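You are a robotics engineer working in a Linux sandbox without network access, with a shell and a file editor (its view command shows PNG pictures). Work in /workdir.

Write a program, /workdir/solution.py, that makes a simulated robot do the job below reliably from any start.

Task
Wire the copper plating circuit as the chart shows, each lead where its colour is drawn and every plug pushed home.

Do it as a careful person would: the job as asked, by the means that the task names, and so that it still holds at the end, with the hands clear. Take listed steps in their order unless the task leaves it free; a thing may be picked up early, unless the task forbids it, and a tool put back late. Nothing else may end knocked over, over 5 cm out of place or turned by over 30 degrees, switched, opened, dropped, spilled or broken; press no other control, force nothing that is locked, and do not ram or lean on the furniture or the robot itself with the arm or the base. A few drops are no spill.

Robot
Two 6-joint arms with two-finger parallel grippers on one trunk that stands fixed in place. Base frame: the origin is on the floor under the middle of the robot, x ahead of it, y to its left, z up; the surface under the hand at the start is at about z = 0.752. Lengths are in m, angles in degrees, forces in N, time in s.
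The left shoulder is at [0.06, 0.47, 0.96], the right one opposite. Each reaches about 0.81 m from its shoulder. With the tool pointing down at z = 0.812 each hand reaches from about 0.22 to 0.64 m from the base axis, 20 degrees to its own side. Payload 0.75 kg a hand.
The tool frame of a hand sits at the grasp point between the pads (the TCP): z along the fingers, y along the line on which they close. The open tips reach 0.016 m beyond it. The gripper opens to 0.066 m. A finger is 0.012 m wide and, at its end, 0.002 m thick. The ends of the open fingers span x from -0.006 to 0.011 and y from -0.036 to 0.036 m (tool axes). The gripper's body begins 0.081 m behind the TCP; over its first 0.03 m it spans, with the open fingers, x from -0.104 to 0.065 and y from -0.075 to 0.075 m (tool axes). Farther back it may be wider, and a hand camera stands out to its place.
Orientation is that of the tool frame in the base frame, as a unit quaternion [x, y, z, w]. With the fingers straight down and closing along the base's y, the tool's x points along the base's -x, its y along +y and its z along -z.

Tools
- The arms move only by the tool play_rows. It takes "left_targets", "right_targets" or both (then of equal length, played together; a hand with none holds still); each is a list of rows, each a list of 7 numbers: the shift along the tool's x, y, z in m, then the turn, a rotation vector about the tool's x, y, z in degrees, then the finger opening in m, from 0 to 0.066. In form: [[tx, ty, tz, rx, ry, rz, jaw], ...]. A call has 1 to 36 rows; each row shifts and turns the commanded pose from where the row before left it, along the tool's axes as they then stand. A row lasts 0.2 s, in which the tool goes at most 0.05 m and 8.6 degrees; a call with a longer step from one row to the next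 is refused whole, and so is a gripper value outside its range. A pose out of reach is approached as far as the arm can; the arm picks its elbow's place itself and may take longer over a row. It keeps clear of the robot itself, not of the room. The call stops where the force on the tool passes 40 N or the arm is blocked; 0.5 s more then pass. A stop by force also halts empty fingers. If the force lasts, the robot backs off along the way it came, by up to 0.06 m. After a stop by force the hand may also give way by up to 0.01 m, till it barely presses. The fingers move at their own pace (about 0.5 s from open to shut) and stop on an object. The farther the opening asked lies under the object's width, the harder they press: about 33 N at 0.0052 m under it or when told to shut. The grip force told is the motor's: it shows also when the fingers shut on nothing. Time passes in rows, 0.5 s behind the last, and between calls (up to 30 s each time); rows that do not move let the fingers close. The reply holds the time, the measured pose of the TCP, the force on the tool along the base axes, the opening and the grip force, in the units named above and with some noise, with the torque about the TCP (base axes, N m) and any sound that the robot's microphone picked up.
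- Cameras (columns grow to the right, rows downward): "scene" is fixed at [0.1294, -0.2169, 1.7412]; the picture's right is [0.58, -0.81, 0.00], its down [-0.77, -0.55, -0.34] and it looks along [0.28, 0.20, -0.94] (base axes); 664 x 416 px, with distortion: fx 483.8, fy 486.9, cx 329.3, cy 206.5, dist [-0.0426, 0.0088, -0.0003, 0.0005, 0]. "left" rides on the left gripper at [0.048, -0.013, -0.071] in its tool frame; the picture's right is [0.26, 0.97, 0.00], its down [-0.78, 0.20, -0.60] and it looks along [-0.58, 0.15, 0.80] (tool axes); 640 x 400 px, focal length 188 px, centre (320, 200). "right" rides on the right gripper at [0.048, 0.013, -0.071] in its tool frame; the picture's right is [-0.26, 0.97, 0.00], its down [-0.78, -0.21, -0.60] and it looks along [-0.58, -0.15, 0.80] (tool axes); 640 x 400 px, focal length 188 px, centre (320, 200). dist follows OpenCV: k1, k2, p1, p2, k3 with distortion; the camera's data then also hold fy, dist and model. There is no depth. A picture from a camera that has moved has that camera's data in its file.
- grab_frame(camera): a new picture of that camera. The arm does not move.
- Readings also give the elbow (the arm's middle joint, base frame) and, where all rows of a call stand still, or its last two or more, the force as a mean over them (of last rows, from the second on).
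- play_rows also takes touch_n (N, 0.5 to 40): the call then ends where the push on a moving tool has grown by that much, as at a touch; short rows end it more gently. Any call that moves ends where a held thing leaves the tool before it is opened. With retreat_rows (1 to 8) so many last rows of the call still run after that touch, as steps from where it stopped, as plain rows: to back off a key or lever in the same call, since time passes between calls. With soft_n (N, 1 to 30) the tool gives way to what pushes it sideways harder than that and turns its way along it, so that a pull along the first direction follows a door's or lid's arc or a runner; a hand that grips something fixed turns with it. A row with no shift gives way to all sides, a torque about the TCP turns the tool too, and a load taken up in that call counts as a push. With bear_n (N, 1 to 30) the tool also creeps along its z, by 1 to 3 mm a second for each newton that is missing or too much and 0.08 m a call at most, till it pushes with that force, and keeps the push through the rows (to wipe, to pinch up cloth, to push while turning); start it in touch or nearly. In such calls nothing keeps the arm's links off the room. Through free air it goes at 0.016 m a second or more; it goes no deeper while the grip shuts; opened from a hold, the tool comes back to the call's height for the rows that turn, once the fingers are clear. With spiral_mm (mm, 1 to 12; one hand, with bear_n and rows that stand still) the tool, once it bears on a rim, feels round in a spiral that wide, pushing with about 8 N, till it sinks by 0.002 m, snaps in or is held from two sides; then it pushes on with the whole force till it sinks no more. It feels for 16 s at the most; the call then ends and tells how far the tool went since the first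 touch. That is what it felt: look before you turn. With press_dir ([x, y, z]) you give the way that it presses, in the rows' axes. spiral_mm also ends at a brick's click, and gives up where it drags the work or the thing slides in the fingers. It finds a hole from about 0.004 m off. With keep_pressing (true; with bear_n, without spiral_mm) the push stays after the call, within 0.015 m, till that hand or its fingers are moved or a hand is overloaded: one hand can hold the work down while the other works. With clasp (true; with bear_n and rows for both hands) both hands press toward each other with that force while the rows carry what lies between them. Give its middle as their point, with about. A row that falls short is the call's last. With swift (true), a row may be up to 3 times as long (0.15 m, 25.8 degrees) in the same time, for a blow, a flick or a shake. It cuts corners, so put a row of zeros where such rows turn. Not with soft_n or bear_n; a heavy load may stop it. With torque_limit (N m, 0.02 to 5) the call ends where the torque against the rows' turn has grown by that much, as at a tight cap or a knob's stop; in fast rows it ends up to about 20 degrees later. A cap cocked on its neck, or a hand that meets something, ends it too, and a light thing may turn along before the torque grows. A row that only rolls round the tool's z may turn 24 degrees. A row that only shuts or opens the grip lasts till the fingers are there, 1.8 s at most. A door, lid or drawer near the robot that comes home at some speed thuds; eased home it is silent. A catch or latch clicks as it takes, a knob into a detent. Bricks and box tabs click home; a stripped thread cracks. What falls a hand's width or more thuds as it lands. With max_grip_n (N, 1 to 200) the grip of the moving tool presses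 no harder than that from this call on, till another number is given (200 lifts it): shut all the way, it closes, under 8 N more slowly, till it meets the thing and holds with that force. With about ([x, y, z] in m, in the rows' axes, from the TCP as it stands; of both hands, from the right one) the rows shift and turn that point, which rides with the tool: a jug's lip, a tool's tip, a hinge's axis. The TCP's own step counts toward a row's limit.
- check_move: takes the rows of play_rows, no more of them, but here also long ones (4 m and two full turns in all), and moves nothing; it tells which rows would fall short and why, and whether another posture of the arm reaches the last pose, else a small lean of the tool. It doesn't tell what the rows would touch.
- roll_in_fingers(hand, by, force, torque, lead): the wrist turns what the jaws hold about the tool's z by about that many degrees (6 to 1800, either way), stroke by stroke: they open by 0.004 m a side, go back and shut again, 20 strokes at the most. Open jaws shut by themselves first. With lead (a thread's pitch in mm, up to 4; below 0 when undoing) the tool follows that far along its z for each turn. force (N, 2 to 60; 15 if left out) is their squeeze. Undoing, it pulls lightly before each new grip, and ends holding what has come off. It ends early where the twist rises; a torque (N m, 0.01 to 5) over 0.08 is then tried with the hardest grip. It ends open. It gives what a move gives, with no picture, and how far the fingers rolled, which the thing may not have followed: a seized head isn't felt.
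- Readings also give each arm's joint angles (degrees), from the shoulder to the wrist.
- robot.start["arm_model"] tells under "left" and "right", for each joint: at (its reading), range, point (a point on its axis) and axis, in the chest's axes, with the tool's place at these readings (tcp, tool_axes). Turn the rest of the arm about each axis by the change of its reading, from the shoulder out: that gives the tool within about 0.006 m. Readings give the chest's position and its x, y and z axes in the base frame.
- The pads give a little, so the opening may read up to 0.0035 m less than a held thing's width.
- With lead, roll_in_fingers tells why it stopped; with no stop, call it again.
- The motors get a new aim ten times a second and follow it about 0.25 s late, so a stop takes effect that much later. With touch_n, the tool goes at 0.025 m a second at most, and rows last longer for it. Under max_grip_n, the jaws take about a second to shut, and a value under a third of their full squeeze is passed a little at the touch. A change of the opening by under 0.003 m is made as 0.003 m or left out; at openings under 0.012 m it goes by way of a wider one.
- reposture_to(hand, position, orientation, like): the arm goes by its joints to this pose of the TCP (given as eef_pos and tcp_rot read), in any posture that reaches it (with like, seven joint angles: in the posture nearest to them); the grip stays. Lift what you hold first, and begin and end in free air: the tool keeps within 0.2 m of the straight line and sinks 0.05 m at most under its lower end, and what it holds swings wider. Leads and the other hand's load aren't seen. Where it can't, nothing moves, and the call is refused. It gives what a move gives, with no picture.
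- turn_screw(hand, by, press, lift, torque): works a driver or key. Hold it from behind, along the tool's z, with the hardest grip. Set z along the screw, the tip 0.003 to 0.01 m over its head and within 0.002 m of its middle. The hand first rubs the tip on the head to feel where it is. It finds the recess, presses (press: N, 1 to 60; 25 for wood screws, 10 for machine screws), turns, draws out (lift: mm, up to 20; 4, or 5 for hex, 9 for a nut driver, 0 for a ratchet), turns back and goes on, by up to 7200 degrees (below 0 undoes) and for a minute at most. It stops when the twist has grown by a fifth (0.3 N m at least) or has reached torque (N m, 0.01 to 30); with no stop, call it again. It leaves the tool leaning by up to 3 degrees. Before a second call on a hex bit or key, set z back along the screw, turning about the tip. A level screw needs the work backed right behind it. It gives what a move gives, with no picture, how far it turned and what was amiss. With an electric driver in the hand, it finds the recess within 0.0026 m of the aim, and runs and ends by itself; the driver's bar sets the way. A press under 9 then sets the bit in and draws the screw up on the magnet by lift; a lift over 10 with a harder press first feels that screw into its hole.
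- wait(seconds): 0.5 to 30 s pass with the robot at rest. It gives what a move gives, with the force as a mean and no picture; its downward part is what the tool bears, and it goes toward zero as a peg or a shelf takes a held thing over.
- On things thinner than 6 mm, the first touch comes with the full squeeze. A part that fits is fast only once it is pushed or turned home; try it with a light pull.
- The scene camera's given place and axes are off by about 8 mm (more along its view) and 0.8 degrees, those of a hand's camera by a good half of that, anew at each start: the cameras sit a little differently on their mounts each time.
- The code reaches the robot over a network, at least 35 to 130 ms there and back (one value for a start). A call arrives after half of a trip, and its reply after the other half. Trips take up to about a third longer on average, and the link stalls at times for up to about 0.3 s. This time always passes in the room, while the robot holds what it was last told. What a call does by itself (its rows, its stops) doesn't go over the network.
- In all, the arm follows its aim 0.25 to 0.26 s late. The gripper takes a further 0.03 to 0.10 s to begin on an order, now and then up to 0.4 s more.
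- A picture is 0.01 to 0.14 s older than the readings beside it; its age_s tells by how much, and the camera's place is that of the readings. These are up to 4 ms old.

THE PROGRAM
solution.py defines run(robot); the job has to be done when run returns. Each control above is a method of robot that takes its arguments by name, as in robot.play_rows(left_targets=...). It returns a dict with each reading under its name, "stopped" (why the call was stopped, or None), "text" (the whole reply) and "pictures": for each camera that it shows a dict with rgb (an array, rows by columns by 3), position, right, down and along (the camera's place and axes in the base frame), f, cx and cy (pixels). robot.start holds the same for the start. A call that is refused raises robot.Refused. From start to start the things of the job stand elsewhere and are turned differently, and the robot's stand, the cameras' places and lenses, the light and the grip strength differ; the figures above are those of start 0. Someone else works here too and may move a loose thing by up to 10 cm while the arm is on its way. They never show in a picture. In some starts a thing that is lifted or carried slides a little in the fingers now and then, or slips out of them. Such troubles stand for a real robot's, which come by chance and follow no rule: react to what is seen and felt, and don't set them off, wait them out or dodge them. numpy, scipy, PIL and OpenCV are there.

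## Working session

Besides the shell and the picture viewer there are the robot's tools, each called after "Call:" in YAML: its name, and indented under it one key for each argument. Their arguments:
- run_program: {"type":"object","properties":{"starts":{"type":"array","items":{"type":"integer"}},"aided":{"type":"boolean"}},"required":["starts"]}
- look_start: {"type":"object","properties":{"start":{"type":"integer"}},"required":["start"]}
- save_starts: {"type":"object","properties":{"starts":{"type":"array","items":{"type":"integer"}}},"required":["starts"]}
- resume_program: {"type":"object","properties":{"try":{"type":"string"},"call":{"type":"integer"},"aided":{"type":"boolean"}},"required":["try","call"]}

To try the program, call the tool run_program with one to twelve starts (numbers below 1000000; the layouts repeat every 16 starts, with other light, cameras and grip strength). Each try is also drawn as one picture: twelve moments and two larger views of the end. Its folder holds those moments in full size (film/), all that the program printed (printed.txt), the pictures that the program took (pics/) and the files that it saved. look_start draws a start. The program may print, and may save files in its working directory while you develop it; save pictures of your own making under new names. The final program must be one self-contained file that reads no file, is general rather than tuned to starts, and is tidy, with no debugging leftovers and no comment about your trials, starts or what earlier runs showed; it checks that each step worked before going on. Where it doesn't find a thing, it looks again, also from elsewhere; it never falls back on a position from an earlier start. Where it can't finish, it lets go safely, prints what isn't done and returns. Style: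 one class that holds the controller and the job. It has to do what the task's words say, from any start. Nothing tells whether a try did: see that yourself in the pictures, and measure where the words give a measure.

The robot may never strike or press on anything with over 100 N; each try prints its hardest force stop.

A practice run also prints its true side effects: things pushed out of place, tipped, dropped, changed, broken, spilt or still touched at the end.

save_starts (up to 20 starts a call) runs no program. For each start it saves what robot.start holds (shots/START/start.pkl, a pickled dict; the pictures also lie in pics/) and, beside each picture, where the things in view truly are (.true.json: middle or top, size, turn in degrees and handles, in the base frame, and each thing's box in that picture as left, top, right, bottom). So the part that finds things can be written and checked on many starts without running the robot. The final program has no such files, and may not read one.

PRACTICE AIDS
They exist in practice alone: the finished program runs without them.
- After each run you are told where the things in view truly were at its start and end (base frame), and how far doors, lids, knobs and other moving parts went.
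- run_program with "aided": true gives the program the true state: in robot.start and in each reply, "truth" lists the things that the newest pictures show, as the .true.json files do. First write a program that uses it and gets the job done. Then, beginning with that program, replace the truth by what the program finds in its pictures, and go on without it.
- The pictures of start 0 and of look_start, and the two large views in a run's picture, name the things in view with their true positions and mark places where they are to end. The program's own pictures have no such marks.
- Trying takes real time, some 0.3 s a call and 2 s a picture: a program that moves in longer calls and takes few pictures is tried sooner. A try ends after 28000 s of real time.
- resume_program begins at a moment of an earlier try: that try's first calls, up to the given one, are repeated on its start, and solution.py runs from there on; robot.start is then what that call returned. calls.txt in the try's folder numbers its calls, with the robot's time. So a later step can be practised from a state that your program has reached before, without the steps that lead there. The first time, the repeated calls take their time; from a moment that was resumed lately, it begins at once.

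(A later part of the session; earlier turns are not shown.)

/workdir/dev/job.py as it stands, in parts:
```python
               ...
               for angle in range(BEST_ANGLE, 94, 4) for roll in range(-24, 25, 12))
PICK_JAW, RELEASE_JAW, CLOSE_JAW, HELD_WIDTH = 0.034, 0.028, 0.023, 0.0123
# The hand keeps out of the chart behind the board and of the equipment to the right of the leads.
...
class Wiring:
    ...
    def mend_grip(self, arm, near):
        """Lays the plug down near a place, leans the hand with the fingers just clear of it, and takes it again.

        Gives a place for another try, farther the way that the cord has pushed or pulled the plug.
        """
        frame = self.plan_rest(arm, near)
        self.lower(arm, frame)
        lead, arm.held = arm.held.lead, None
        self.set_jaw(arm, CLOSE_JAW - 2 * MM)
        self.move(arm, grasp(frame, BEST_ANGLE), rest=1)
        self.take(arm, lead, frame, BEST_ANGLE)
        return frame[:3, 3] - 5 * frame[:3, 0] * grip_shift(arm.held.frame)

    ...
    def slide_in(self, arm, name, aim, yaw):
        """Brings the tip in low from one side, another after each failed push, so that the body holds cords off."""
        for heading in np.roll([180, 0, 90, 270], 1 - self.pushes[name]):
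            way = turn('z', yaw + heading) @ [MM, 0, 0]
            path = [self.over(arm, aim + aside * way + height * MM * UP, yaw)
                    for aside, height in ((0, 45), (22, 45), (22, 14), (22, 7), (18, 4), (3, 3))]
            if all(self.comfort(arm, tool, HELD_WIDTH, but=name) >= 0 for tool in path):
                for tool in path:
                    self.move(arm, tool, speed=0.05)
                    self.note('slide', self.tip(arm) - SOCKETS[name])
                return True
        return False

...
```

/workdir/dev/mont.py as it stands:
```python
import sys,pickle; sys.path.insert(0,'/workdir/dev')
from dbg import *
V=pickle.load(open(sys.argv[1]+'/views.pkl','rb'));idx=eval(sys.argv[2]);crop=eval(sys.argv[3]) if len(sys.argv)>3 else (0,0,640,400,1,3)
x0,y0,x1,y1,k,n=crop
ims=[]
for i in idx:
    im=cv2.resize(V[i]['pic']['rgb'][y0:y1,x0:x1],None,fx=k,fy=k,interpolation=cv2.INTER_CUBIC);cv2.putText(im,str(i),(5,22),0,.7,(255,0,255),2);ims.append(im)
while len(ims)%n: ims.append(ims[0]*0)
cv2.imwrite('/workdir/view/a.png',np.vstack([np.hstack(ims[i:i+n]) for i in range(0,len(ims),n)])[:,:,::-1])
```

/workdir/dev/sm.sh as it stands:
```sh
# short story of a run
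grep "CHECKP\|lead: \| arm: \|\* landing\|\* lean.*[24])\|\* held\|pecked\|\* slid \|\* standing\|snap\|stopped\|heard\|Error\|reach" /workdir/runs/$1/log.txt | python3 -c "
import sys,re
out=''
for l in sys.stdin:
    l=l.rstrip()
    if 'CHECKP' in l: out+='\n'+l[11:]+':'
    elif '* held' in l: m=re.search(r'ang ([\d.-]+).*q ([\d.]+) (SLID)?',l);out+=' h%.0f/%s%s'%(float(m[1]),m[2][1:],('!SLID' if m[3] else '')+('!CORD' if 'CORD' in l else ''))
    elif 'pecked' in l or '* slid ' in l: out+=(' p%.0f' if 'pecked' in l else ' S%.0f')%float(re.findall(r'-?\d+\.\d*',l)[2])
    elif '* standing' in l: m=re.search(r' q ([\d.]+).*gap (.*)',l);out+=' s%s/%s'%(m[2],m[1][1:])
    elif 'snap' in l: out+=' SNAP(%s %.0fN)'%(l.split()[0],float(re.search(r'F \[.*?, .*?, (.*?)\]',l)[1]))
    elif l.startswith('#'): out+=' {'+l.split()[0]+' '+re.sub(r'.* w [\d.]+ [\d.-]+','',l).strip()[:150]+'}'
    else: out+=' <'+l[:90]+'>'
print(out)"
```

Call:
resume_program:
  try: "053_start202"
  call: 429

```text
start 202: the program ran to its end; ended at 932 s after 290 calls; force stops 0; side effects: none; picture: runs/060_start202/film.png
truly, at the start (base frame, m): red test lead middle [0.552, 0.134, 0.742]; red banana plug middle [0.412, 0.154, 0.747], turned -80.0 degrees; red banana plug middle [0.42, 0.111, 0.747], turned -80.0 degrees; yellow test lead middle [0.54, -0.414, 0.742]; yellow banana plug middle [0.428, -0.321, 0.747], turned -121.0 degrees; yellow banana plug middle [0.405, -0.359, 0.747], turned -121.0 degrees; blue test lead middle [0.456, 0.215, 0.743]; blue banana plug middle [0.31, 0.211, 0.747], turned -80.0 degrees; blue banana plug middle [0.318, 0.168, 0.747], turned -80.0 degrees; black test lead middle [0.419, -0.365, 0.747]; black banana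 plug middle [0.276, -0.384, 0.747], turned -73.0 degrees; black banana plug middle [0.289, -0.426, 0.747], turned -73.0 degrees; centrifuge rotor middle [0.335, -0.575, 0.761], turned -90.0 degrees; wiring chart middle [0.726, 0.007, 0.873], turned -97.0 degrees; centrifuge lid middle [0.555, -0.575, 0.777], turned -90.0 degrees
truly, at the end (base frame, m): red test lead middle [0.537, -0.101, 0.813]; red banana plug middle [0.465, -0.152, 0.81], turned -132.0 degrees; red banana plug middle [0.465, -0.048, 0.836], turned 68.0 degrees; yellow test lead middle [0.446, -0.252, 0.8]; yellow banana plug middle [0.326, -0.21, 0.8], turned 93.0 degrees; yellow banana plug middle [0.465, -0.21, 0.81], turned -88.0 degrees; blue test lead middle [0.418, -0.117, 0.837]; blue banana plug middle [0.326, -0.048, 0.828], turned -120.0 degrees; blue banana plug middle [0.326, -0.152, 0.8], turned -130.0 degrees; black test lead middle [0.439, -0.05, 0.832]; black banana plug middle [0.465, 0.01, 0.836], turned -79.0 degrees; black banana plug middle [0.326, 0.01, 0.828], turned -59.0 degrees; centrifuge rotor middle [0.335, -0.575, 0.761], turned -90.0 degrees; wiring chart middle [0.726, 0.007, 0.873], turned -97.0 degrees; centrifuge lid middle [0.555, -0.575, 0.777], turned -90.0 degrees; bench centrifuge middle [0.445, -0.775, 0.796], turned -90.0 degrees
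 home 8, calls 719, clock 932, real 751 ['red lead: no grip on the plug suits its socket']
```

```bash
cd /workdir; sh dev/sm.sh 060_start202; grep "slide\|peck\|standing\|CHECK\|look" runs/060_start202/log.txt | cut -c1-110 | head -90
```

```text
red 429: s3.5~2.8/.60 s3.0~2.8/.65 {#441 ['heard: pop']} h52/.53 h52/.47 h53/.50 h53/.52 p-5 SNAP(#473 26N) s2.8~2.6/.65
red 477: s3.7~2.5/.62 s2.6~2.6/.63 {#488 ['heard: pop']} h53/.56 h55/.52 h57/.57 h57/.57 p-5 s2.8~2.8/.65
red 533: s3.5~2.7/.59 s3.3~2.8/.63 h51/.54 h52/.55 h55/.60 h55/.59!CORD h56/.63 h56/.57 h56/.56!CORD h56/.63 h57/.58 h56/.55!CORD h56/.58 h56/.56!CORD h56/.54!CORD p-8 SNAP(#593 20N) s0.0~0.2/.56
red 597: h80/.61 h58/.59!SLID h74/.64!SLID h57/.54!SLID <red lead: no grip on the plug suits its socket>
red 651: h61/.59 h52/.60 h52/.54 h51/.51 h52/.53 p-1 h54/.51 p-4 SNAP(#715 19N) s1.1~0.4/.58
CHECKPOINT red 429
#431 look 0 right True q 0.41 n 0 s 0.1 [-0.1  0.4  0.1] [ 0.   0.  -0.1]
  * standing red [ 47.2 -54.1  61.5] yaw -67.7 pitch -89.7 q 0.60 sh 1.00 like 0.00 gap 3.5~2.8
#433 look 1 right True q 0.34 n 0 s 0.4 [-0.2 -0.5  0.3] [-0.  -0.  -0.2]
  * standing red [ 47.1 -54.   61. ] yaw -80.8 pitch -89.7 q 0.65 sh 1.00 like 0.00 gap 3.0~2.8
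#443 look 2 right True q 0.44 n 0 s 0.2 [0.3 0.5 0.3] [-0.1 -0.   0. ]
#446 look 3 right True q 0.50 n 0 s 0.2 [-0.1  0.4  0.4] [-0.1 -0.  -0. ]
#448 look 4 right True q 0.38 n 0 s 0.3 [-0.1  0.1  0.6] [-0.1  0.  -0.1]
#450 look 5 right True q 0.40 n 0 s 0.2 [-0.1 -0.   0.4] [-0.1 -0.1 -0.1]
  * slide [-1.7  0.7 44.5]
  * slide [-22.1  -1.4  45.3]
  * slide [-24.1  -1.5  10.7]
  * slide [-24.1  -0.    4.6]
  * slide [-19.2  -0.5   0.9]
  * slide [-3.4 -1.5  0.7]
  * peck [-1.4  0.3  0. ] [1.1 1.  1.3] lag [-0.1 -0.3  0.2 -0.8  0.2  0.7] F [0.3, 0.5, 1.7] 0.0129
  * pecked [-1.1  1.  -4.8]
#477 look 6 right True q 0.33 n 0 s 0.1 [-0.3  0.   0.1] [-0.  -0.  -0.1]
  * standing True red [ 47.  -53.7  60.8] yaw 76.7 pitch -89.3 q 0.65 sh 1.00 like 0.00 gap 2.8~2.6
CHECKPOINT red 477
#479 look 7 right True q 0.40 n 0 s 0.1 [-0.   0.2  0.1] [ 0.1  0.  -0. ]
  * standing red [ 47.  -53.9  61.7] yaw 82.2 pitch -88.8 q 0.62 sh 1.00 like 0.00 gap 3.7~2.5
#481 look 8 right True q 0.32 n 0 s 0.1 [-0.2  0.   0.2] [-0.   0.  -0.1]
  * standing red [ 47.1 -53.8  60.6] yaw 82.3 pitch -89.4 q 0.63 sh 1.00 like 0.00 gap 2.6~2.6
#490 look 9 right True q 0.49 n 0 s 0.1 [0.1 0.5 0.2] [-0. -0.  0.]
#493 look 10 right True q 0.47 n 0 s 0.1 [-0.   0.4  0.1] [-0.  0.  0.]
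#495 look 11 right True q 0.37 n 0 s 0.2 [-0.2 -0.2  0.6] [ 0. -0. -0.]
#497 look 12 right True q 0.39 n 0 s 0.1 [-0.1 -0.1 -0. ] [-0. -0. -0.]
  * slide [-2.6 -0.8 44.5]
  * slide [20.8 -1.8 41.8]
  * slide [21.3 -0.9 11.2]
  * slide [21.3  0.2  4.2]
  * slide [17.5 -0.6  5.4]
  * slide [ 2.  -0.6  4.2]
  * peck [-1.1  0.4  0. ] [-0.7  0.4  1. ] lag [-0.1 -0.1 -0.1 -0.3  0.4  0.2] F [0.8, 1.9, 0.5] 0.0122
  * pecked [-1.8  0.3 -4.7]
#533 look 13 right True q 0.33 n 0 s 0.0 [ 0.   0.1 -0.2] [ 0.  0. -0.]
  * standing False red [ 47.5 -54.3  60.8] yaw -42.9 pitch -89.8 q 0.65 sh 1.00 like 0.00 gap 2.8~2.8
CHECKPOINT red 533
#535 look 14 right True q 0.42 n 0 s 0.1 [-0.2  0.4  0.1] [ 0. -0. -0.]
  * standing red [ 47.1 -54.2  61.5] yaw -35.6 pitch -89.8 q 0.59 sh 1.00 like 0.00 gap 3.5~2.7
#537 look 15 right True q 0.34 n 0 s 0.2 [-0.2  0.   0.1] [-0.  -0.  -0.1]
  * standing red [ 47.1 -54.1  61.3] yaw -89.0 pitch -89.5 q 0.63 sh 1.00 like 0.00 gap 3.3~2.8
#546 look 16 right True q 0.50 n 0 s 0.1 [0.2 0.3 0.2] [-0.1 -0.   0. ]
#549 look 17 right True q 0.50 n 0 s 0.1 [-0.2  0.1  0. ] [-0. -0. -0.]
#551 look 18 right True q 0.42 n 0 s 0.1 [0.1 0.1 0.2] [-0.   0.  -0.1]
#553 look 19 right True q 0.37 n 0 s 0.2 [ 0.   0.  -0.1] [-0.1 -0.1 -0.1]
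#556 look 20 right True q 0.54 n 0 s 0.3 [ 0.2  0.6 -0. ] [-0.  -0.   0.1]
#558 look 21 right True q 0.44 n 0 s 0.3 [ 0.1  0.6 -0.2] [-0.1 -0.1  0. ]
#560 look 22 right True q 0.36 n 0 s 0.2 [-0.1  0.1  0.1] [-0.  -0.1 -0.1]
#563 look 23 right True q 0.43 n 0 s 0.1 [-0.2  0.1 -0.4] [-0.  -0.  -0.1]
#565 look 24 right True q 0.36 n 0 s 0.2 [-0.3 -0.3  0. ] [ 0.   0.  -0.1]
#567 look 25 right True q 0.41 n 0 s 0.1 [0.1 0.1 0.1] [-0.  -0.1 -0. ]
#570 look 26 right True q 0.49 n 0 s 0.1 [-0.2  0.2 -0.1] [-0.   0.1 -0. ]
#572 look 27 right True q 0.39 n 0 s 0.1 [0.  0.2 0.4] [-0. -0. -0.]
#574 look 28 right True q 0.39 n 0 s 0.1 [-0.   0.1  0.2] [-0.1 -0.1  0. ]
  * slide [-2.1 -1.  46.7]
  * slide [-1.4 18.5 42.1]
  * slide [-0.7 23.9 14.4]
  * slide [-0.9 22.4  4.4]
  * slide [-1.4 17.6  2.7]
  * slide [0.4 2.7 4.8]
  * peck [-1.3  0.3  0. ] [ 0.5 -0.9  0.2] lag [-0.1 -0.3 -0.3 -0.3  0.6  0.3] F [1.1, 1.1, 2.3] 0.0122
  * pecked [-2.4 -0.2 -8.4]
#597 look 29 right True q 0.35 n 0 s 0.3 [-0.5 -0.2  0. ] [-0.  -0.  -0.1]
  * standing True red [ 47.4 -54.1  58. ] yaw -47.6 pitch -89.9 q 0.56 sh 1.00 like 0.00 gap 0.0~0.2
CHECKPOINT red 597
#600 look 30 left True q 0.47 n 0 s 0.2 [-0.2 -0.2  0.7] [-0. -0.  0.]
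#602 look 31 left True q 0.39 n 0 s 0.3 [-0.6 -0.  -0. ] [ 0.  -0.1 -0.1]
#604 look 32 left True q 0.37 n 0 s 0.3 [0.  0.2 0.6] [-0.1  0.  -0. ]
#606 look 33 left True q 0.25 n 0 s 0.2 [-0.   0.2 -0.2] [-0.1 -0.   0.1]
#610 look 34 left False q 0.20 n 0 s 0.2 [-0.4  0.4 -0.2] [-0.1 -0.   0. ]
#613 look 35 left True q 0.36 n 0 s 0.7 [-0.5  0.7  0.8] [0.1 0.1 0. ]
#620 look 36 left False None
#623 look 37 left True q 0.38 n 0 s 0.1 [-0.2 -0.2 -0.1] [ 0. -0.  0.]
#629 look 38 left False None
#632 look 39 left True q 0.37 n 0 s 0.1 [-0.4 -0.1 -0.2] [ 0. -0. -0.]
#638 look 40 left False None
#642 look 41 left False None
CHECKPOINT red 651
#653 look 42 left True q 0.47 n 0 s 0.3 [ 0.1 -0.2  0.7] [-0.   0.   0.1]
#655 look 43 left True q 0.37 n 0 s 0.2 [ 0.2  0.1 -0.5] [ 0.  -0.   0.1]
#657 look 44 left False None
#664 look 45 left False None
#667 look 46 left False None
#673 look 47 left False None
#676 look 48 left True q 0.37 n 0 s 0.0 [-0.2 -0.  -0. ] [-0. -0.  0.]
#678 look 49 left True q 0.44 n 0 s 0.3 [-0.5  0.3  0.3] [-0.1 -0.   0. ]
#680 look 50 left True q 0.36 n 0 s 0.3 [-0.4  0.4  0.5] [-0. -0.  0.]
#682 look 51 left True q 0.36 n 0 s 0.2 [-0.3  0.3  0.6] [-0. -0. -0.]
```

```bash
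cd /workdir; awk '/CHECKPOINT red 597/,/#684/' runs/060_start202/log.txt | grep -v "\* press" | cut -c1-200; python3 dev/mont.py runs/060_start202 "list(range(30,48))" "(120,40,520,340,0.8,6)"
```

```text
CHECKPOINT red 597
#598 right 30 t 789.6 at [-101.5 -360.6  283.3] lag [-0.5  0.6 -0.   0.4 -0.5 -0.6] F [5.3, 0.7, 1.2] w 0.0281 0.1   
#599 left 11 t 792.5 at [-21.1 262.1 160.7] lag [-0.3  0.4  0.8  0.4 -0.1 -0.2] F [-7.3, 5.1, -0.8] w 0.0659 0.2   
#600 look 30 left True q 0.47 n 0 s 0.2 [-0.2 -0.2  0.7] [-0. -0.  0.]
#601 left 7 t 794.8 at [ 29.4 302.9 160. ] lag [-0.1  0.3 -0.1  0.   0.2 -0.1] F [1.1, -0.9, 2.0] w 0.0659 0.1   
#602 look 31 left True q 0.39 n 0 s 0.3 [-0.6 -0.  -0. ] [ 0.  -0.1 -0.1]
  * seen red [-15.3 213.3   6.4] yaw -38.9 pitch 0.1 q 0.75 sh 1.00 like 1.00 0 0.03
  * lean (81, 0)
#603 left 9 t 797.5 at [ -1.9 202.5  76.2] lag [ 0.   0.7  0.3  0.1  0.1 -0.4] F [-7.4, 7.1, 0.6] w 0.034 0.0   
#604 look 32 left True q 0.37 n 0 s 0.3 [0.  0.2 0.6] [-0.1  0.  -0. ]
  * hover red [-14.6 214.4   6. ] yaw -39.2 pitch 0.0 q 0.74 sh 1.00 like 1.00 red [-14.6 214.4   6.1] yaw -39.2 pitch 0.0 q 0.74 sh 1.00 like 1.00
  * lean (81, 0)
#605 left 4 t 799.3 at [ -2.2 203.   30.7] lag [-0.3  0.5 -0.3  0.2  0.  -0.4] F [1.4, -1.9, 1.8] w 0.034 0.0   
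#606 look 33 left True q 0.25 n 0 s 0.2 [-0.   0.2 -0.2] [-0.1 -0.   0.1]
  * hover red [-14.3 214.3   6.2] yaw -39.3 pitch -0.1 q 0.67 sh 1.00 like 1.00 red [-14.5 214.3   6.5] yaw -39.4 pitch -0.2 q 0.67 sh 1.00 like 1.00
#607 left 3 t 800.9 at [  1.1 202.   29.8] lag [-0.2  2.1 -0.4  0.   0.4 -0. ] F [1.1, -1.3, -1.1] w 0.023 0.0   
#608 left 2 t 801.9 at [ -0.  203.7  15.7] lag [-0.   0.1 -0.2 -0.1  0.1  0.1] F [-0.1, -0.1, 9.8] w 0.023 0.0   
#609 left 2 t 802.9 at [  3.  200.6  18.1] lag [ 0.1  1.2 -0.2 -0.2  0.6  0.1] F [-7.0, 6.1, 1.7] w 0.023 0.2   
#610 look 34 left False q 0.20 n 0 s 0.2 [-0.4  0.4 -0.2] [-0.1 -0.   0. ]
  * hover red [-15.1 215.    6.4] yaw -39.5 pitch -0.3 q 0.59 sh 1.00 like 0.96 red [-15.1 215.    6.5] yaw -39.6 pitch -0.2 q 0.59 sh 1.00 like 0.96
  * aside [-0.3]
#611 left 4 t 804.9 at [  3.6 199.1  18. ] lag [-0.1  1.2 -0.3  0.1  0.3 -0.2] F [-3.8, 2.9, 0.6] w 0.0122 32.4   
  * expected red [20.  -0.  15.2] ang 81.0 lean 0.0 q 0.00
#612 left 3 t 806.1 at [  2.1 201.1  66.2] lag [-0.   3.3 -0.1  0.2  0.1 -0.1] F [-1.4, 1.0, -3.3] w 0.0122 32.7   
#613 look 35 left True q 0.36 n 0 s 0.7 [-0.5  0.7  0.8] [0.1 0.1 0. ]
  * held red [21.7  0.5 14.7] ang 80.2 lean 1.1 q 0.61  0.61 0.62 
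#614 left 11 t 809.9 at [-18.6 255.2  62.6] lag [-0.3  2.7 -0.2  0.4  0.2 -0.1] F [6.5, -5.5, -2.5] w 0.0122 33.3   
#615 left 5 t 811.5 at [-21.5 257.9  17.2] lag [-0.1  0.2 -0.1 -0.   0.7 -0. ] F [-1.4, 0.8, 7.8] w 0.0122 33.0   
#616 left 2 t 812.6 at [-19.3 255.7  16.8] lag [-0.1  0.1  0.7 -0.1  1.1 -0.2] F [-6.2, 7.4, 15.8] w 0.0122 33.2   
#617 left 2 t 813.6 at [-18.8 255.3  16.8] lag [ 0.   0.5 -0.  -0.  -0.1 -0.1] F [4.0, -2.4, 10.2] w 0.0122 33.1   
#618 left 4 t 815.3 at [-19.6 254.7  16.6] lag [-0.2  0.6  0.   0.2 -0.1 -0.3] F [0.6, -0.5, 2.1] w 0.0213 0.3   
#619 left 7 t 817.3 at [-13.5 257.   13.3] lag [ 0.3 -0.9  1.2 -0.1 -0.9  0. ] F [-3.7, 4.3, 9.9] w 0.0213 0.5   
#620 look 36 left False None
  * hover red [-40.6 250.7   6.5] yaw 10.2 pitch 0.0 q 0.05 sh 1.00 like 0.14 red [-43.2 261.5   6. ] yaw -19.0 pitch 0.2 q 0.64 sh 0.72 like 0.72
  * aside [9.9]
#621 left 4 t 819.2 at [-14.  256.   13.2] lag [ 0.2 -0.5  0.6 -0.4 -0.4  0.1] F [-4.0, 3.0, 9.7] w 0.0122 31.2   
  * expected red [18.3  0.  22.9] ang 53.5 lean 0.0 q 0.00
#622 left 4 t 820.6 at [-18.3 257.5  63.1] lag [-0.   2.7  0.1  0.3 -0.7 -0.1] F [8.6, -4.4, -3.1] w 0.0122 31.0   
#623 look 37 left True q 0.38 n 0 s 0.1 [-0.2 -0.2 -0.1] [ 0. -0.  0.]
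  * held red [24.7  1.5 27.2] ang 58.4 lean 2.2 q 0.59 SLID 0.34 0.59 
#624 left 4 t 823.0 at [ -8.1 256.5  60.2] lag [-0.1  2.7  0.1 -0.  -0.2  0.1] F [8.1, -2.6, -2.0] w 0.0122 31.5   
#625 left 4 t 824.4 at [-10.5 258.   15.5] lag [-0.3  0.3  0.7  0.3  0.3 -0.5] F [-7.9, 4.1, 3.9] w 0.0122 30.8   
#626 left 2 t 825.4 at [ -5.2 256.4  15.3] lag [-0.2  0.7  0.9  0.1  0.1 -0.3] F [-5.2, 3.6, 1.5] w 0.0122 31.1   
#627 left 4 t 827.1 at [ -4.6 256.5  15. ] lag [-0.2  0.7  0.9  0.1 -0.1 -0.1] F [-4.2, 1.5, 1.3] w 0.0213 0.0   
#628 left 3 t 828.3 at [-12.9 258.1  13.6] lag [ 0.4 -1.   1.5  0.2 -0.8  0.2] F [-3.5, 4.6, 7.4] w 0.0213 0.1   
#629 look 38 left False None
  * hover red [-39.8 251.1   6.5] yaw 7.8 pitch 0.0 q 0.04 sh 0.80 like 0.21 red [-46.6 265.1   6.7] yaw -23.9 pitch 0.4 q 0.64 sh 0.86 like 0.79
  * aside [13.1]
#630 left 4 t 830.4 at [-13.1 256.7  13.5] lag [ 0.3 -0.6  0.9  0.1 -0.4  0.2] F [-1.8, 2.6, 7.5] w 0.0122 30.8   
  * expected red [21.4  0.  24.6] ang 53.9 lean 0.0 q 0.00
#631 left 4 t 831.8 at [-18.6 258.3  64.3] lag [ 0.1  2.7  0.2  0.2 -0.4  0.2] F [4.6, -2.7, -3.3] w 0.0122 30.5   
#632 look 39 left True q 0.37 n 0 s 0.1 [-0.4 -0.1 -0.2] [ 0. -0. -0.]
  * held red [31.3  1.4 20.4] ang 73.9 lean 2.4 q 0.64 SLID 0.32 0.64 
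#633 left 8 t 834.9 at [-25.6 277.1  65. ] lag [ 0.1  2.2  0.2 -0.1 -0.4  0.4] F [8.6, -6.0, -2.1] w 0.0122 30.8   
#634 left 5 t 836.6 at [-27.7 276.8  17.7] lag [-0.   0.2  0.4 -0.1 -0.2  0.1] F [-0.5, 0.0, 3.3] w 0.0122 31.2   
#635 left 2 t 837.6 at [-25.7 276.5  15.4] lag [-0.2  0.   0.5 -0.1  0.1  0.1] F [-2.0, 2.6, 9.0] w 0.0122 30.9   
#636 left 4 t 839.2 at [-25.4 276.5  15.1] lag [-0.1  0.1  0.4 -0.1  0.1 -0.1] F [-6.1, 3.9, 6.8] w 0.0211 0.1   
#637 left 6 t 841.1 at [-32.9 276.5  13.4] lag [ 0.3 -0.5  0.5 -0.  -0.4 -0.2] F [-0.8, 4.4, 8.5] w 0.0213 0.2   
#638 look 40 left False None
  * hover red [-60.7 270.2   6.5] yaw 10.0 pitch 0.0 q 0.05 sh 1.00 like 0.19 red [-61.6 280.4   5.6] yaw -17.6 pitch 0.2 q 0.67 sh 0.72 like 0.75
#639 left 7 t 843.4 at [-35.1 274.6  13.9] lag [ 0.6 -0.8  0.5  0.  -0.5 -0.5] F [-0.2, 3.6, 9.1] w 0.0211 0.2   
  * aside [-2.3]
#640 left 4 t 845.0 at [-36.7 273.4  13.6] lag [ 0.4 -0.7  0.6 -0.1 -0.5 -0.1] F [3.1, 0.8, 10.2] w 0.0122 33.3   
  * expected red [16.6 -0.  22.9] ang 53.2 lean 0.0 q 0.00
#641 left 4 t 846.4 at [-43.4 275.8  64.4] lag [-0.   2.7  0.4  0.3 -0.4 -0.1] F [2.9, -2.4, -3.8] w 0.0122 33.2   
#642 look 41 left False None
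  * held red [ 7.   0.5 14.1] ang 56.7 lean -0.6 q 0.54 SLID 0.08 0.54 
red lead: no grip on the plug suits its socket
#643 left 3 t 848.3 at [-44.7 276.3  89.6] lag [ 0.   2.6  0.8  0.3 -0.9  0.1] F [4.6, -3.1, -2.4] w 0.0122 32.7   
#644 left 6 t 850.3 at [-29.1 253.7  60.4] lag [-0.2  2.5  0.3  0.4 -0.3  0.5] F [7.2, -5.0, -2.0] w 0.0122 32.5   
#645 left 5 t 851.9 at [-31.8 253.9  15.3] lag [-0.3  0.2  0.9  0.3  0.  -0.4] F [-7.2, 4.6, 1.3] w 0.0122 33.1   
#646 left 2 t 853.0 at [-25.7 251.3  14.7] lag [-0.3  0.5  0.6  0.1 -0.  -0.3] F [-0.2, 0.7, 1.6] w 0.0122 33.4   
#647 left 2 t 854.0 at [-25.7 251.4  14.4] lag [0.  0.6 0.  0.  0.  0. ] F [2.7, -1.8, 0.9] w 0.0122 33.1   
#648 left 4 t 855.9 at [-25.5 252.3  14.2] lag [ 0.1  0.7 -0.1  0.1  0.2 -0.1] F [1.4, 1.3, 4.7] w 0.0279 0.1   
#649 left 4 t 857.3 at [-10.5 258.1  43.1] lag [-0.2  2.6  1.2  0.1 -0.8 -0. ] F [-0.8, 1.4, -4.3] w 0.0281 0.2   
#650 left 4 t 858.8 at [-11.3 259.6  78.3] lag [-0.1  2.6  0.9  0.2 -0.8  0.1] F [1.6, -0.6, -3.0] w 0.0281 0.0   
CHECKPOINT red 651
#652 left 6 t 861.5 at [-21.  262.8 162.6] lag [ 0.3  2.3  0.3 -0.1 -0.  -0.1] F [8.0, -5.7, 0.0] w 0.0659 0.1   
#653 look 42 left True q 0.47 n 0 s 0.3 [ 0.1 -0.2  0.7] [-0.   0.   0.1]
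  * seen red [-38.2 256.9   6.2] yaw -21.1 pitch -0.0 q 0.62 sh 1.00 like 0.97 0 0.01
  * lean (61, 0)
#654 left 6 t 863.7 at [-21.2 248.   76.3] lag [-0.2  0.4  0.7 -0.1 -0.1 -0.5] F [-9.0, 6.5, 0.3] w 0.034 0.0   
#655 look 43 left True q 0.37 n 0 s 0.2 [ 0.2  0.1 -0.5] [ 0.  -0.   0.1]
  * hover red [-38.6 257.    5.9] yaw -20.6 pitch -0.0 q 0.74 sh 1.00 like 1.00 red [-38.6 257.    6.2] yaw -20.6 pitch -0.1 q 0.74 sh 1.00 like 1.00
  * lean (61, 0)
#656 left 4 t 865.5 at [-19.3 251.6  31.1] lag [-0.2  0.3  0.   0.1  0.1 -0. ] F [1.2, -2.1, 1.5] w 0.034 0.2   
#657 look 44 left False None
  * hover red [-38.6 257.2   5.9] yaw -20.7 pitch -0.1 q 0.67 sh 1.00 like 1.00 red [-38.6 257.2   6.1] yaw -20.7 pitch -0.1 q 0.67 sh 1.00 like 1.00
#658 left 3 t 867.0 at [-18.1 250.2  21.9] lag [-0.1  0.6  0.5  0.1  0.1 -0.1] F [-2.6, 0.8, 0.8] w 0.023 0.0   
#659 left 2 t 868.0 at [-17.5 250.3  24. ] lag [-0.1  2.7  0.1 -0.   0.2 -0.2] F [-2.6, 2.1, -2.6] w 0.023 0.2   
#660 left 2 t 869.1 at [-18.1 250.5  23. ] lag [-0.   3.  -0.3 -0.   0.2 -0.2] F [8.9, -7.5, -3.5] w 0.023 0.1   
#661 left 2 t 870.1 at [-17.3 249.9  24.5] lag [-0.   2.8  0.1  0.   0.   0. ] F [6.3, -6.3, -3.0] w 0.023 0.1   
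#662 left 2 t 871.1 at [-18.4 250.8  14.8] lag [-0.   0.2  0.3  0.1  0.3 -0. ] F [-7.8, 8.0, 7.9] w 0.0228 0.0   
#663 left 2 t 872.2 at [-16.4 248.5  15. ] lag [-0.   1.6  0.2  0.   0.6  0. ] F [-3.7, 4.9, 1.5] w 0.023 0.0   
#664 look 45 left False None
  * hover red [-38.9 257.2   5.7] yaw -20.8 pitch -0.1 q 0.60 sh 1.00 like 0.96 red [-38.9 257.1   5.9] yaw -20.8 pitch -0.1 q 0.59 sh 1.00 like 0.96
  * aside [0.2]
#665 left 4 t 874.1 at [-16.  248.2  15. ] lag [-0.1  1.5  0.3  0.1  0.3 -0. ] F [-1.1, 1.5, 0.1] w 0.0122 32.8   
  * expected red [16.5  0.  19.4] ang 60.7 lean -0.0 q 0.00
#666 left 3 t 875.3 at [-17.4 249.5  66.2] lag [ 0.   3.1 -0.  -0.   0.1 -0.1] F [2.7, -1.9, -3.2] w 0.0122 33.0   
#667 look 46 left False None
  * held red [16.7  0.5 20. ] ang 61.3 lean 0.3 q 0.59  0.59 0.60 
#668 left 7 t 878.2 at [-18.2 255.1  60.4] lag [-0.2  2.6  0.1  0.2 -0.2  0.4] F [8.4, -5.6, -2.4] w 0.0122 32.8   
#669 left 5 t 879.8 at [-20.5 256.8  14.8] lag [-0.2  0.2  0.9  0.2 -0.   0.1] F [-6.2, 3.6, 3.1] w 0.0122 32.8   
#670 left 2 t 880.9 at [-16.9 254.1  14.7] lag [-0.2  0.5  0.4  0.1  0.7  0. ] F [-4.6, 3.7, 7.5] w 0.0122 33.3   
#671 left 4 t 882.3 at [-16.  253.7  14.4] lag [-0.1  0.4  0.7 -0.1  0.2  0.2] F [-3.7, 2.8, 3.7] w 0.0211 0.0   
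#672 left 3 t 883.5 at [-13.7 254.4  13.6] lag [ 0.1 -0.5  0.5 -0.2 -0.3  0. ] F [-6.0, 4.1, 9.1] w 0.0213 0.2   
#673 look 47 left False None
  * hover red [-42.4 252.    6.6] yaw 1.9 pitch 0.1 q 0.10 sh 1.00 like 0.27 red [-42.4 257.8   5.3] yaw -15.7 pitch -0.4 q 0.63 sh 0.77 like 0.76
  * aside [8.4]
#674 left 4 t 885.4 at [-13.8 253.7  13.4] lag [ 0.1 -0.1 -0.1 -0.4  0.2  0.2] F [-4.7, 4.0, 8.8] w 0.0123 32.6   
  * expected red [17.1  0.  23.3] ang 52.6 lean 0.0 q 0.00
#675 left 4 t 886.8 at [-15.9 256.6  65.1] lag [ 0.1  2.7 -0.3  0.2 -0.1  0.3] F [9.1, -5.3, -2.9] w 0.0123 33.0   
#676 look 48 left True q 0.37 n 0 s 0.0 [-0.2 -0.  -0. ] [-0. -0.  0.]
  * held red [20.3  1.  25.6] ang 51.9 lean 1.3 q 0.60  0.60 0.60 
#677 left 19 t 892.1 at [ 37.3  56.9 161.3] lag [ 0.1  0.3  0.4 -0.3  0.2 -0.1] F [0.2, -1.2, 1.5] w 0.0123 32.4   
#678 look 49 left True q 0.44 n 0 s 0.3 [-0.5  0.3  0.3] [-0.1 -0.   0. ]
  * held red [20.4  0.6 25.5] ang 51.9 lean 0.7 q 0.54  0.54 0.42 
#679 left 3 t 894.1 at [ 38.8  55.6 143.6] lag [ 0.   0.3  0.5 -0.4  0.2 -0. ] F [-0.6, 0.9, 1.6] w 0.0123 33.0   
#680 look 50 left True q 0.36 n 0 s 0.3 [-0.4  0.4  0.5] [-0. -0.  0.]
  * held red [19.9  0.8 26.2] ang 50.9 lean 1.1 q 0.51  0.51 0.52 
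#681 left 3 t 896.3 at [ 38.8  54.8 142.2] lag [-0.1  0.7  0.5 -0.5  0.4  0.5] F [-2.7, 5.0, 1.4] w 0.0123 33.1   
#682 look 51 left True q 0.36 n 0 s 0.2 [-0.3  0.3  0.6] [-0. -0. -0.]
  * held red [20.4  0.5 25.6] ang 52.5 lean 0.6 q 0.53  0.53 0.54 
  * sighted False [-1.4  0.5  0.7]
#683 left 2 t 898.4 at [ 37.3  56.1 132.5] lag [ 0.1 -0.2 -0.  -0.1  0.2  0. ] F [0.1, -1.4, 6.5] w 0.0123 32.8   
#684 left 3 t 899.6 at [ 37.4  55.5 132.5] lag [ 0.1  1.2  0.3 -0.   0.2  0.2] F [0.3, -0.4, 2.8] w 0.0123 32.8   
```

View /workdir/view/a.png

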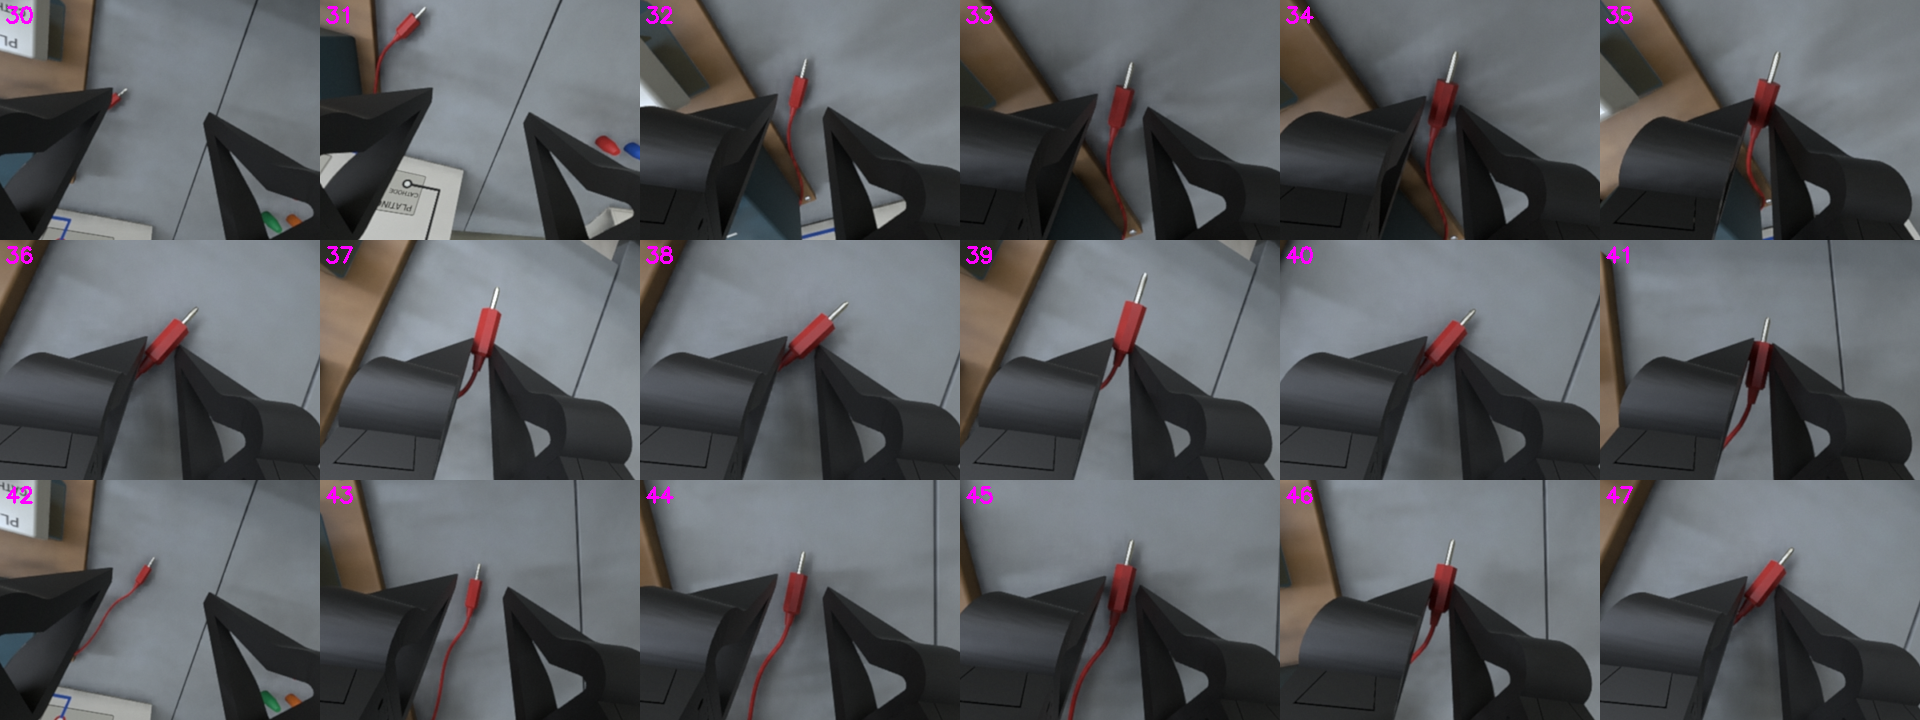

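```bash
cd /workdir; sed -i 's/np.roll(\[180, 0, 90, 270\]/np.roll([90, 180, 270, 0]/; s/self.set_jaw(arm, CLOSE_JAW - 2 \* MM)/self.set_jaw(arm, LOOSE_JAW)/' dev/src/e_job.py; sed -i 's/PICK_JAW, RELEASE_JAW, CLOSE_JAW, HELD_WIDTH = 0.034, 0.028, 0.023, 0.0123/PICK_JAW, RELEASE_JAW, CLOSE_JAW, LOOSE_JAW, HELD_WIDTH = 0.034, 0.028, 0.023, 0.017, 0.0123/' dev/src/d_plan.py; sh dev/build.sh; grep -n "LOOSE_JAW" dev/job.py; sed -n 1,5p runs/060_start202/calls.txt; grep -n "^597 \|^168 " runs/060_start202/calls.txt | cut -c1-100
```

```text
645:PICK_JAW, RELEASE_JAW, CLOSE_JAW, LOOSE_JAW, HELD_WIDTH = 0.034, 0.028, 0.023, 0.017, 0.0123
1123:        self.set_jaw(arm, LOOSE_JAW)
1 7.2 s play_rows
2 10.1 s play_rows
3 10.2 s grab_frame
4 13.8 s play_rows
5 16.7 s play_rows
168:168 257.3 s play_rows
597:597 782.6 s grab_frame
```

Call:
resume_program:
  try: "060_start202"
  call: 597

```text
start 202: the program ran to its end; ended at 783 s after 0 calls; force stops 0; side effects: none; picture: runs/061_start202/film.png
truly, at the start (base frame, m): red test lead middle [0.552, 0.134, 0.742]; red banana plug middle [0.412, 0.154, 0.747], turned -80.0 degrees; red banana plug middle [0.42, 0.111, 0.747], turned -80.0 degrees; yellow test lead middle [0.54, -0.414, 0.742]; yellow banana plug middle [0.428, -0.321, 0.747], turned -121.0 degrees; yellow banana plug middle [0.405, -0.359, 0.747], turned -121.0 degrees; blue test lead middle [0.456, 0.215, 0.743]; blue banana plug middle [0.31, 0.211, 0.747], turned -80.0 degrees; blue banana plug middle [0.318, 0.168, 0.747], turned -80.0 degrees; black test lead middle [0.419, -0.365, 0.747]; black banana plug middle [0.276, -0.384, 0.747], turned -73.0 degrees; black banana plug middle [0.289, -0.426, 0.747], turned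 -73.0 degrees; centrifuge rotor middle [0.335, -0.575, 0.761], turned -90.0 degrees; wiring chart middle [0.726, 0.007, 0.873], turned -97.0 degrees; centrifuge lid middle [0.555, -0.575, 0.777], turned -90.0 degrees
truly, at the end (base frame, m): red test lead middle [0.535, -0.04, 0.779]; red banana plug middle [0.465, -0.152, 0.815], turned -135.0 degrees; red banana plug middle [0.413, 0.108, 0.747], turned 51.0 degrees; yellow test lead middle [0.446, -0.252, 0.8]; yellow banana plug middle [0.326, -0.21, 0.8], turned 93.0 degrees; yellow banana plug middle [0.465, -0.21, 0.81], turned -88.0 degrees; blue test lead middle [0.418, -0.115, 0.833]; blue banana plug middle [0.326, -0.048, 0.828], turned -120.0 degrees; blue banana plug middle [0.326, -0.152, 0.8], turned -130.0 degrees; black test lead middle [0.449, -0.046, 0.839]; black banana plug middle [0.465, 0.01, 0.836], turned -79.0 degrees; black banana plug middle [0.326, 0.01, 0.828], turned -59.0 degrees; wiring chart middle [0.726, 0.007, 0.873], turned -97.0 degrees; centrifuge rotor middle [0.335, -0.575, 0.761], turned -90.0 degrees; centrifuge lid middle [0.555, -0.575, 0.777], turned -90.0 degrees
```

Call:
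resume_program:
  try: "053_start209"
  call: 78

```text
start 209: the program ran to its end; ended at 177 s after 54 calls; force stops 0; side effects: none; picture: runs/062_start209/film.png
truly, at the start (base frame, m): red test lead middle [0.535, 0.163, 0.743]; red banana plug middle [0.388, 0.147, 0.747], turned -83.0 degrees; red banana plug middle [0.407, 0.105, 0.747], turned -80.0 degrees; yellow test lead middle [0.487, -0.371, 0.743]; yellow banana plug middle [0.36, -0.3, 0.747], turned -111.0 degrees; yellow banana plug middle [0.345, -0.341, 0.747], turned -111.0 degrees; blue test lead middle [0.531, 0.173, 0.744]; blue banana plug middle [0.415, 0.241, 0.747], turned -102.0 degrees; blue banana plug middle [0.375, 0.193, 0.747], turned -103.0 degrees; black test lead middle [0.454, -0.437, 0.743]; black banana plug middle [0.316, -0.392, 0.747], turned -99.0 degrees; black banana plug middle [0.309, -0.436, 0.747], turned -99.0 degrees
truly, at the end (base frame, m): red test lead middle [0.595, -0.091, 0.821]; red banana plug middle [0.515, -0.152, 0.81], turned -114.0 degrees; red banana plug middle [0.515, -0.048, 0.836], turned 68.0 degrees; yellow test lead middle [0.487, -0.371, 0.743]; yellow banana plug middle [0.36, -0.3, 0.747], turned -111.0 degrees; yellow banana plug middle [0.345, -0.341, 0.747], turned -111.0 degrees; blue test lead middle [0.511, 0.139, 0.743]; blue banana plug middle [0.412, 0.249, 0.747], turned -128.0 degrees; blue banana plug middle [0.375, 0.193, 0.747], turned -116.0 degrees; black test lead middle [0.454, -0.437, 0.743]; black banana plug middle [0.316, -0.392, 0.747], turned -99.0 degrees; black banana plug middle [0.309, -0.436, 0.747], turned -99.0 degrees; centrifuge rotor middle [0.385, -0.575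, 0.761], turned -90.0 degrees; wiring chart middle [0.747, -0.234, 0.873], turned -96.0 degrees; centrifuge lid middle [0.605, -0.575, 0.777], turned -90.0 degrees; bench centrifuge middle [0.495, -0.775, 0.796], turned -90.0 degrees
 home 2, calls 132, clock 177, real 131 []
```

```bash
cd /workdir; for r in 059 062; do sh dev/sm.sh ${r}_start209; grep "hover\|aside\|expected\|held\| w 0.0[12][^2]" runs/${r}_start209/log.txt | cut -c1-170 | sed -n 1,22p; done
```

```text
red 78: h80/.61 h52/.57 h50/.47 h50/.43 h49/.43 p0 h51/.39 p0 h52/.47 p-5 SNAP(#149 14N) s0.7~0.4/.60
#79 right 26 t 116.7 at [-100.8 -359.2  283. ] lag [-0.3  1.1 -0.3  0.7 -0.3 -0.5] F [5.5, 0.1, 1.2] w 0.0281 0.0   
  * hover red [-52.2 236.8   5.7] yaw -28.2 pitch -0.1 q 0.75 sh 1.00 like 1.00 red [-52.2 236.8   6. ] yaw -28.2 pitch 0.2 q 0.75 sh 1.00 like 1.00
  * hover red [-51.4 237.2   6.3] yaw -28.0 pitch 0.1 q 0.71 sh 1.00 like 1.00 red [-51.4 237.3   6.5] yaw -28.1 pitch -0.1 q 0.72 sh 1.00 like 1.00
#86 left 4 t 125.2 at [-33.3 226.9  31. ] lag [-0.1 -0.5 -0.9 -0.3  0.6  0.4] F [1.9, -1.5, 1.9] w 0.023 0.1   
#87 left 2 t 126.2 at [-33.4 227.4  22.2] lag [-0.2 -0.7 -0.5 -0.1  0.1 -0. ] F [2.8, -2.3, 1.6] w 0.023 0.1   
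#88 left 2 t 127.2 at [-32.9 226.8  17.5] lag [-0.2 -0.6  0.3 -0.2  0.1  0.3] F [-7.5, 4.6, 1.4] w 0.023 0.0   
  * hover red [-52.5 237.1   6.3] yaw -28.5 pitch -0.2 q 0.59 sh 1.00 like 0.92 red [-52.5 237.1   6.3] yaw -28.5 pitch -0.0 q 0.59 sh 1.00 like 0.92
  * aside [0.5]
  * expected red [19.4  0.  14.2] ang 81.0 lean -0.0 q 0.00
  * held red [20.6  0.4 14.8] ang 80.5 lean 0.5 q 0.61  0.61 0.61 
#96 left 4 t 142.7 at [-78.  232.9  16.5] lag [ 0.2 -0.6 -0.2 -0.4  0.   0.5] F [-1.1, 1.2, 2.3] w 0.0214 0.1   
#97 left 7 t 144.7 at [-75.1 233.3  15. ] lag [-0.2 -0.8  0.5 -0.1 -0.4  0.1] F [-7.8, 5.0, 2.4] w 0.0214 0.2   
  * hover red [-100.3  230.3    6.4] yaw 5.2 pitch 0.0 q 0.05 sh 1.00 like 0.18 red [-94.5 235.1   5.4] yaw -13.5 pitch -0.2 q 0.68 sh 0.64 like 0.69
  * aside [5.2]
  * expected red [ 9.2  0.  19. ] ang 52.9 lean 0.0 q 0.00
  * held red [ 9.7  1.1 20.6] ang 52.3 lean 1.7 q 0.57  0.57 0.56 
  * held red [ 8.5  0.9 21.8] ang 49.6 lean 1.6 q 0.47  0.47 0.46 
  * held red [ 8.9  0.8 21. ] ang 49.6 lean 1.5 q 0.43  0.43 0.34 
  * held red [ 9.1  0.7 20.6] ang 49.1 lean 1.4 q 0.43  0.43 0.45 
  * held red [ 9.2  0.7 20.6] ang 51.0 lean 1.4 q 0.39  0.39 0.39 
  * held red [ 9.5  0.4 19.9] ang 52.5 lean 1.0 q 0.47  0.47 0.47 
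#151 left 4 t 197.6 at [ 36.2  55.6 103.6] lag [ 0.   0.5 -0.2 -1.4  0.1  1.4] F [-1.7, 1.9, 0.6] w 0.0283 0.0   

red 78: h81/.60 h57/.55 h58/.59 h59/.58 h59/.60 p-5 SNAP(#128 29N) s-0.6~1.0/.52
#79 right 26 t 116.7 at [-101.4 -359.2  282.9] lag [-0.1  1.  -0.1  0.5 -0.3 -0.3] F [4.9, 0.3, 0.8] w 0.0281 0.0   
  * hover red [-52.2 236.9   5.8] yaw -28.2 pitch -0.1 q 0.74 sh 1.00 like 1.00 red [-52.3 236.8   6.1] yaw -28.2 pitch 0.2 q 0.74 sh 1.00 like 1.00
  * hover red [-51.4 237.3   6.1] yaw -28.1 pitch 0.1 q 0.71 sh 1.00 like 1.00 red [-51.5 237.3   6.4] yaw -28.1 pitch -0.0 q 0.71 sh 1.00 like 1.00
#86 left 4 t 125.0 at [-33.  227.5  30.6] lag [-0.  -0.5 -0.7 -0.4  0.6  0.4] F [0.9, -1.3, 1.6] w 0.023 0.2   
#87 left 2 t 126.0 at [-33.3 227.5  22.3] lag [-0.  -0.5 -0.8 -0.4  0.6  0.2] F [2.8, -2.1, 1.6] w 0.023 0.1   
#88 left 2 t 127.0 at [-33.4 228.3  16.2] lag [-0.  -0.6 -0.7 -0.3  0.6 -0.1] F [0.9, -2.4, 1.5] w 0.023 0.0   
  * hover red [-52.  236.9   5.9] yaw -28.3 pitch 0.1 q 0.59 sh 1.00 like 1.00 red [-52.1 236.9   6.2] yaw -28.4 pitch -0.0 q 0.60 sh 1.00 like 1.00
  * aside [-0.5]
  * expected red [18.4 -0.  13.3] ang 80.9 lean -0.0 q 0.00
  * held red [19.5  0.2 12.4] ang 81.1 lean -0.2 q 0.60  0.60 0.59 
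#96 left 4 t 138.7 at [-77.6 231.7  15.6] lag [ 0.1 -0.4 -0.3 -0.2  0.6  0.2] F [-3.8, 3.7, 3.4] w 0.0163 0.1   
#97 left 7 t 140.7 at [-74.8 233.1  14.6] lag [-0.2 -0.6  0.2  0.  -0.3  0.4] F [-7.7, 5.0, 2.4] w 0.0168 0.2   
  * hover red [-100.4  231.2    6.6] yaw 6.3 pitch 0.0 q 0.14 sh 0.79 like 0.18 red [-93.5 232.4   6.2] yaw -1.8 pitch -0.1 q 0.67 sh 0.59 like 0.61
  * aside [2.5]
  * expected red [ 9.8  0.  17.9] ang 53.1 lean 0.0 q 0.00
  * held red [10.9  0.8 18.2] ang 56.6 lean 1.0 q 0.55  0.55 0.56 
  * held red [10.5  0.4 18.2] ang 57.8 lean 0.2 q 0.59  0.59 0.59 
  * held red [10.7  0.3 17.8] ang 58.8 lean 0.0 q 0.58  0.58 0.56 
  * held red [10.9  0.2 17.5] ang 59.4 lean -0.1 q 0.60  0.60 0.61 
#130 left 4 t 175.9 at [ 36.1  55.4 101.5] lag [ 0.   0.4  0.1 -0.2  0.1  0.4] F [-2.5, 3.0, 1.1] w 0.0283 0.0   
#131 left 4 t 177.3 at [  8.9  65.  129.6] lag [ 0.2  2.  -0.6  0.1 -0.3 -0.1] F [5.4, -7.2, -3.4] w 0.0283 0.0   
```

Call:
resume_program:
  try: "058_start202"
  call: 471

```text
start 202: the program ran to its end; ended at 737 s after 63 calls; force stops 0; side effects: pl black lead is still touched; picture: runs/063_start202/film.png
truly, at the start (base frame, m): red test lead middle [0.552, 0.134, 0.742]; red banana plug middle [0.412, 0.154, 0.747], turned -80.0 degrees; red banana plug middle [0.42, 0.111, 0.747], turned -80.0 degrees; yellow test lead middle [0.54, -0.414, 0.742]; yellow banana plug middle [0.428, -0.321, 0.747], turned -121.0 degrees; yellow banana plug middle [0.405, -0.359, 0.747], turned -121.0 degrees; blue test lead middle [0.456, 0.215, 0.743]; blue banana plug middle [0.31, 0.211, 0.747], turned -80.0 degrees; blue banana plug middle [0.318, 0.168, 0.747], turned -80.0 degrees; black test lead middle [0.419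, -0.365, 0.747]; black banana plug middle [0.276, -0.384, 0.747], turned -73.0 degrees; black banana plug middle [0.289, -0.426, 0.747], turned -73.0 degrees; centrifuge rotor middle [0.335, -0.575, 0.761], turned -90.0 degrees; wiring chart middle [0.726, 0.007, 0.873], turned -97.0 degrees; centrifuge lid middle [0.555, -0.575, 0.777], turned -90.0 degrees
truly, at the end (base frame, m): red test lead middle [0.537, -0.103, 0.814]; red banana plug middle [0.465, -0.152, 0.812], turned -104.0 degrees; red banana plug middle [0.465, -0.048, 0.836], turned 64.0 degrees; yellow test lead middle [0.446, -0.252, 0.8]; yellow banana plug middle [0.326, -0.21, 0.8], turned 93.0 degrees; yellow banana plug middle [0.465, -0.21, 0.81], turned -88.0 degrees; blue test lead middle [0.417, -0.113, 0.832]; blue banana plug middle [0.326, -0.048, 0.828], turned -120.0 degrees; blue banana plug middle [0.326, -0.152, 0.8], turned -130.0 degrees; black test lead middle [0.448, -0.044, 0.841]; black banana plug middle [0.465, 0.01, 0.836], turned -79.0 degrees; black banana plug middle [0.326, 0.01, 0.828], turned -59.0 degrees; centrifuge rotor middle [0.335, -0.575, 0.761], turned -90.0 degrees; wiring chart middle [0.726, 0.007, 0.873], turned -97.0 degrees; centrifuge lid middle [0.555, -0.575, 0.777], turned -90.0 degrees; bench centrifuge middle [0.445, -0.775, 0.796], turned -90.0 degrees
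 home 8, calls 534, clock 737, real 175 []
```

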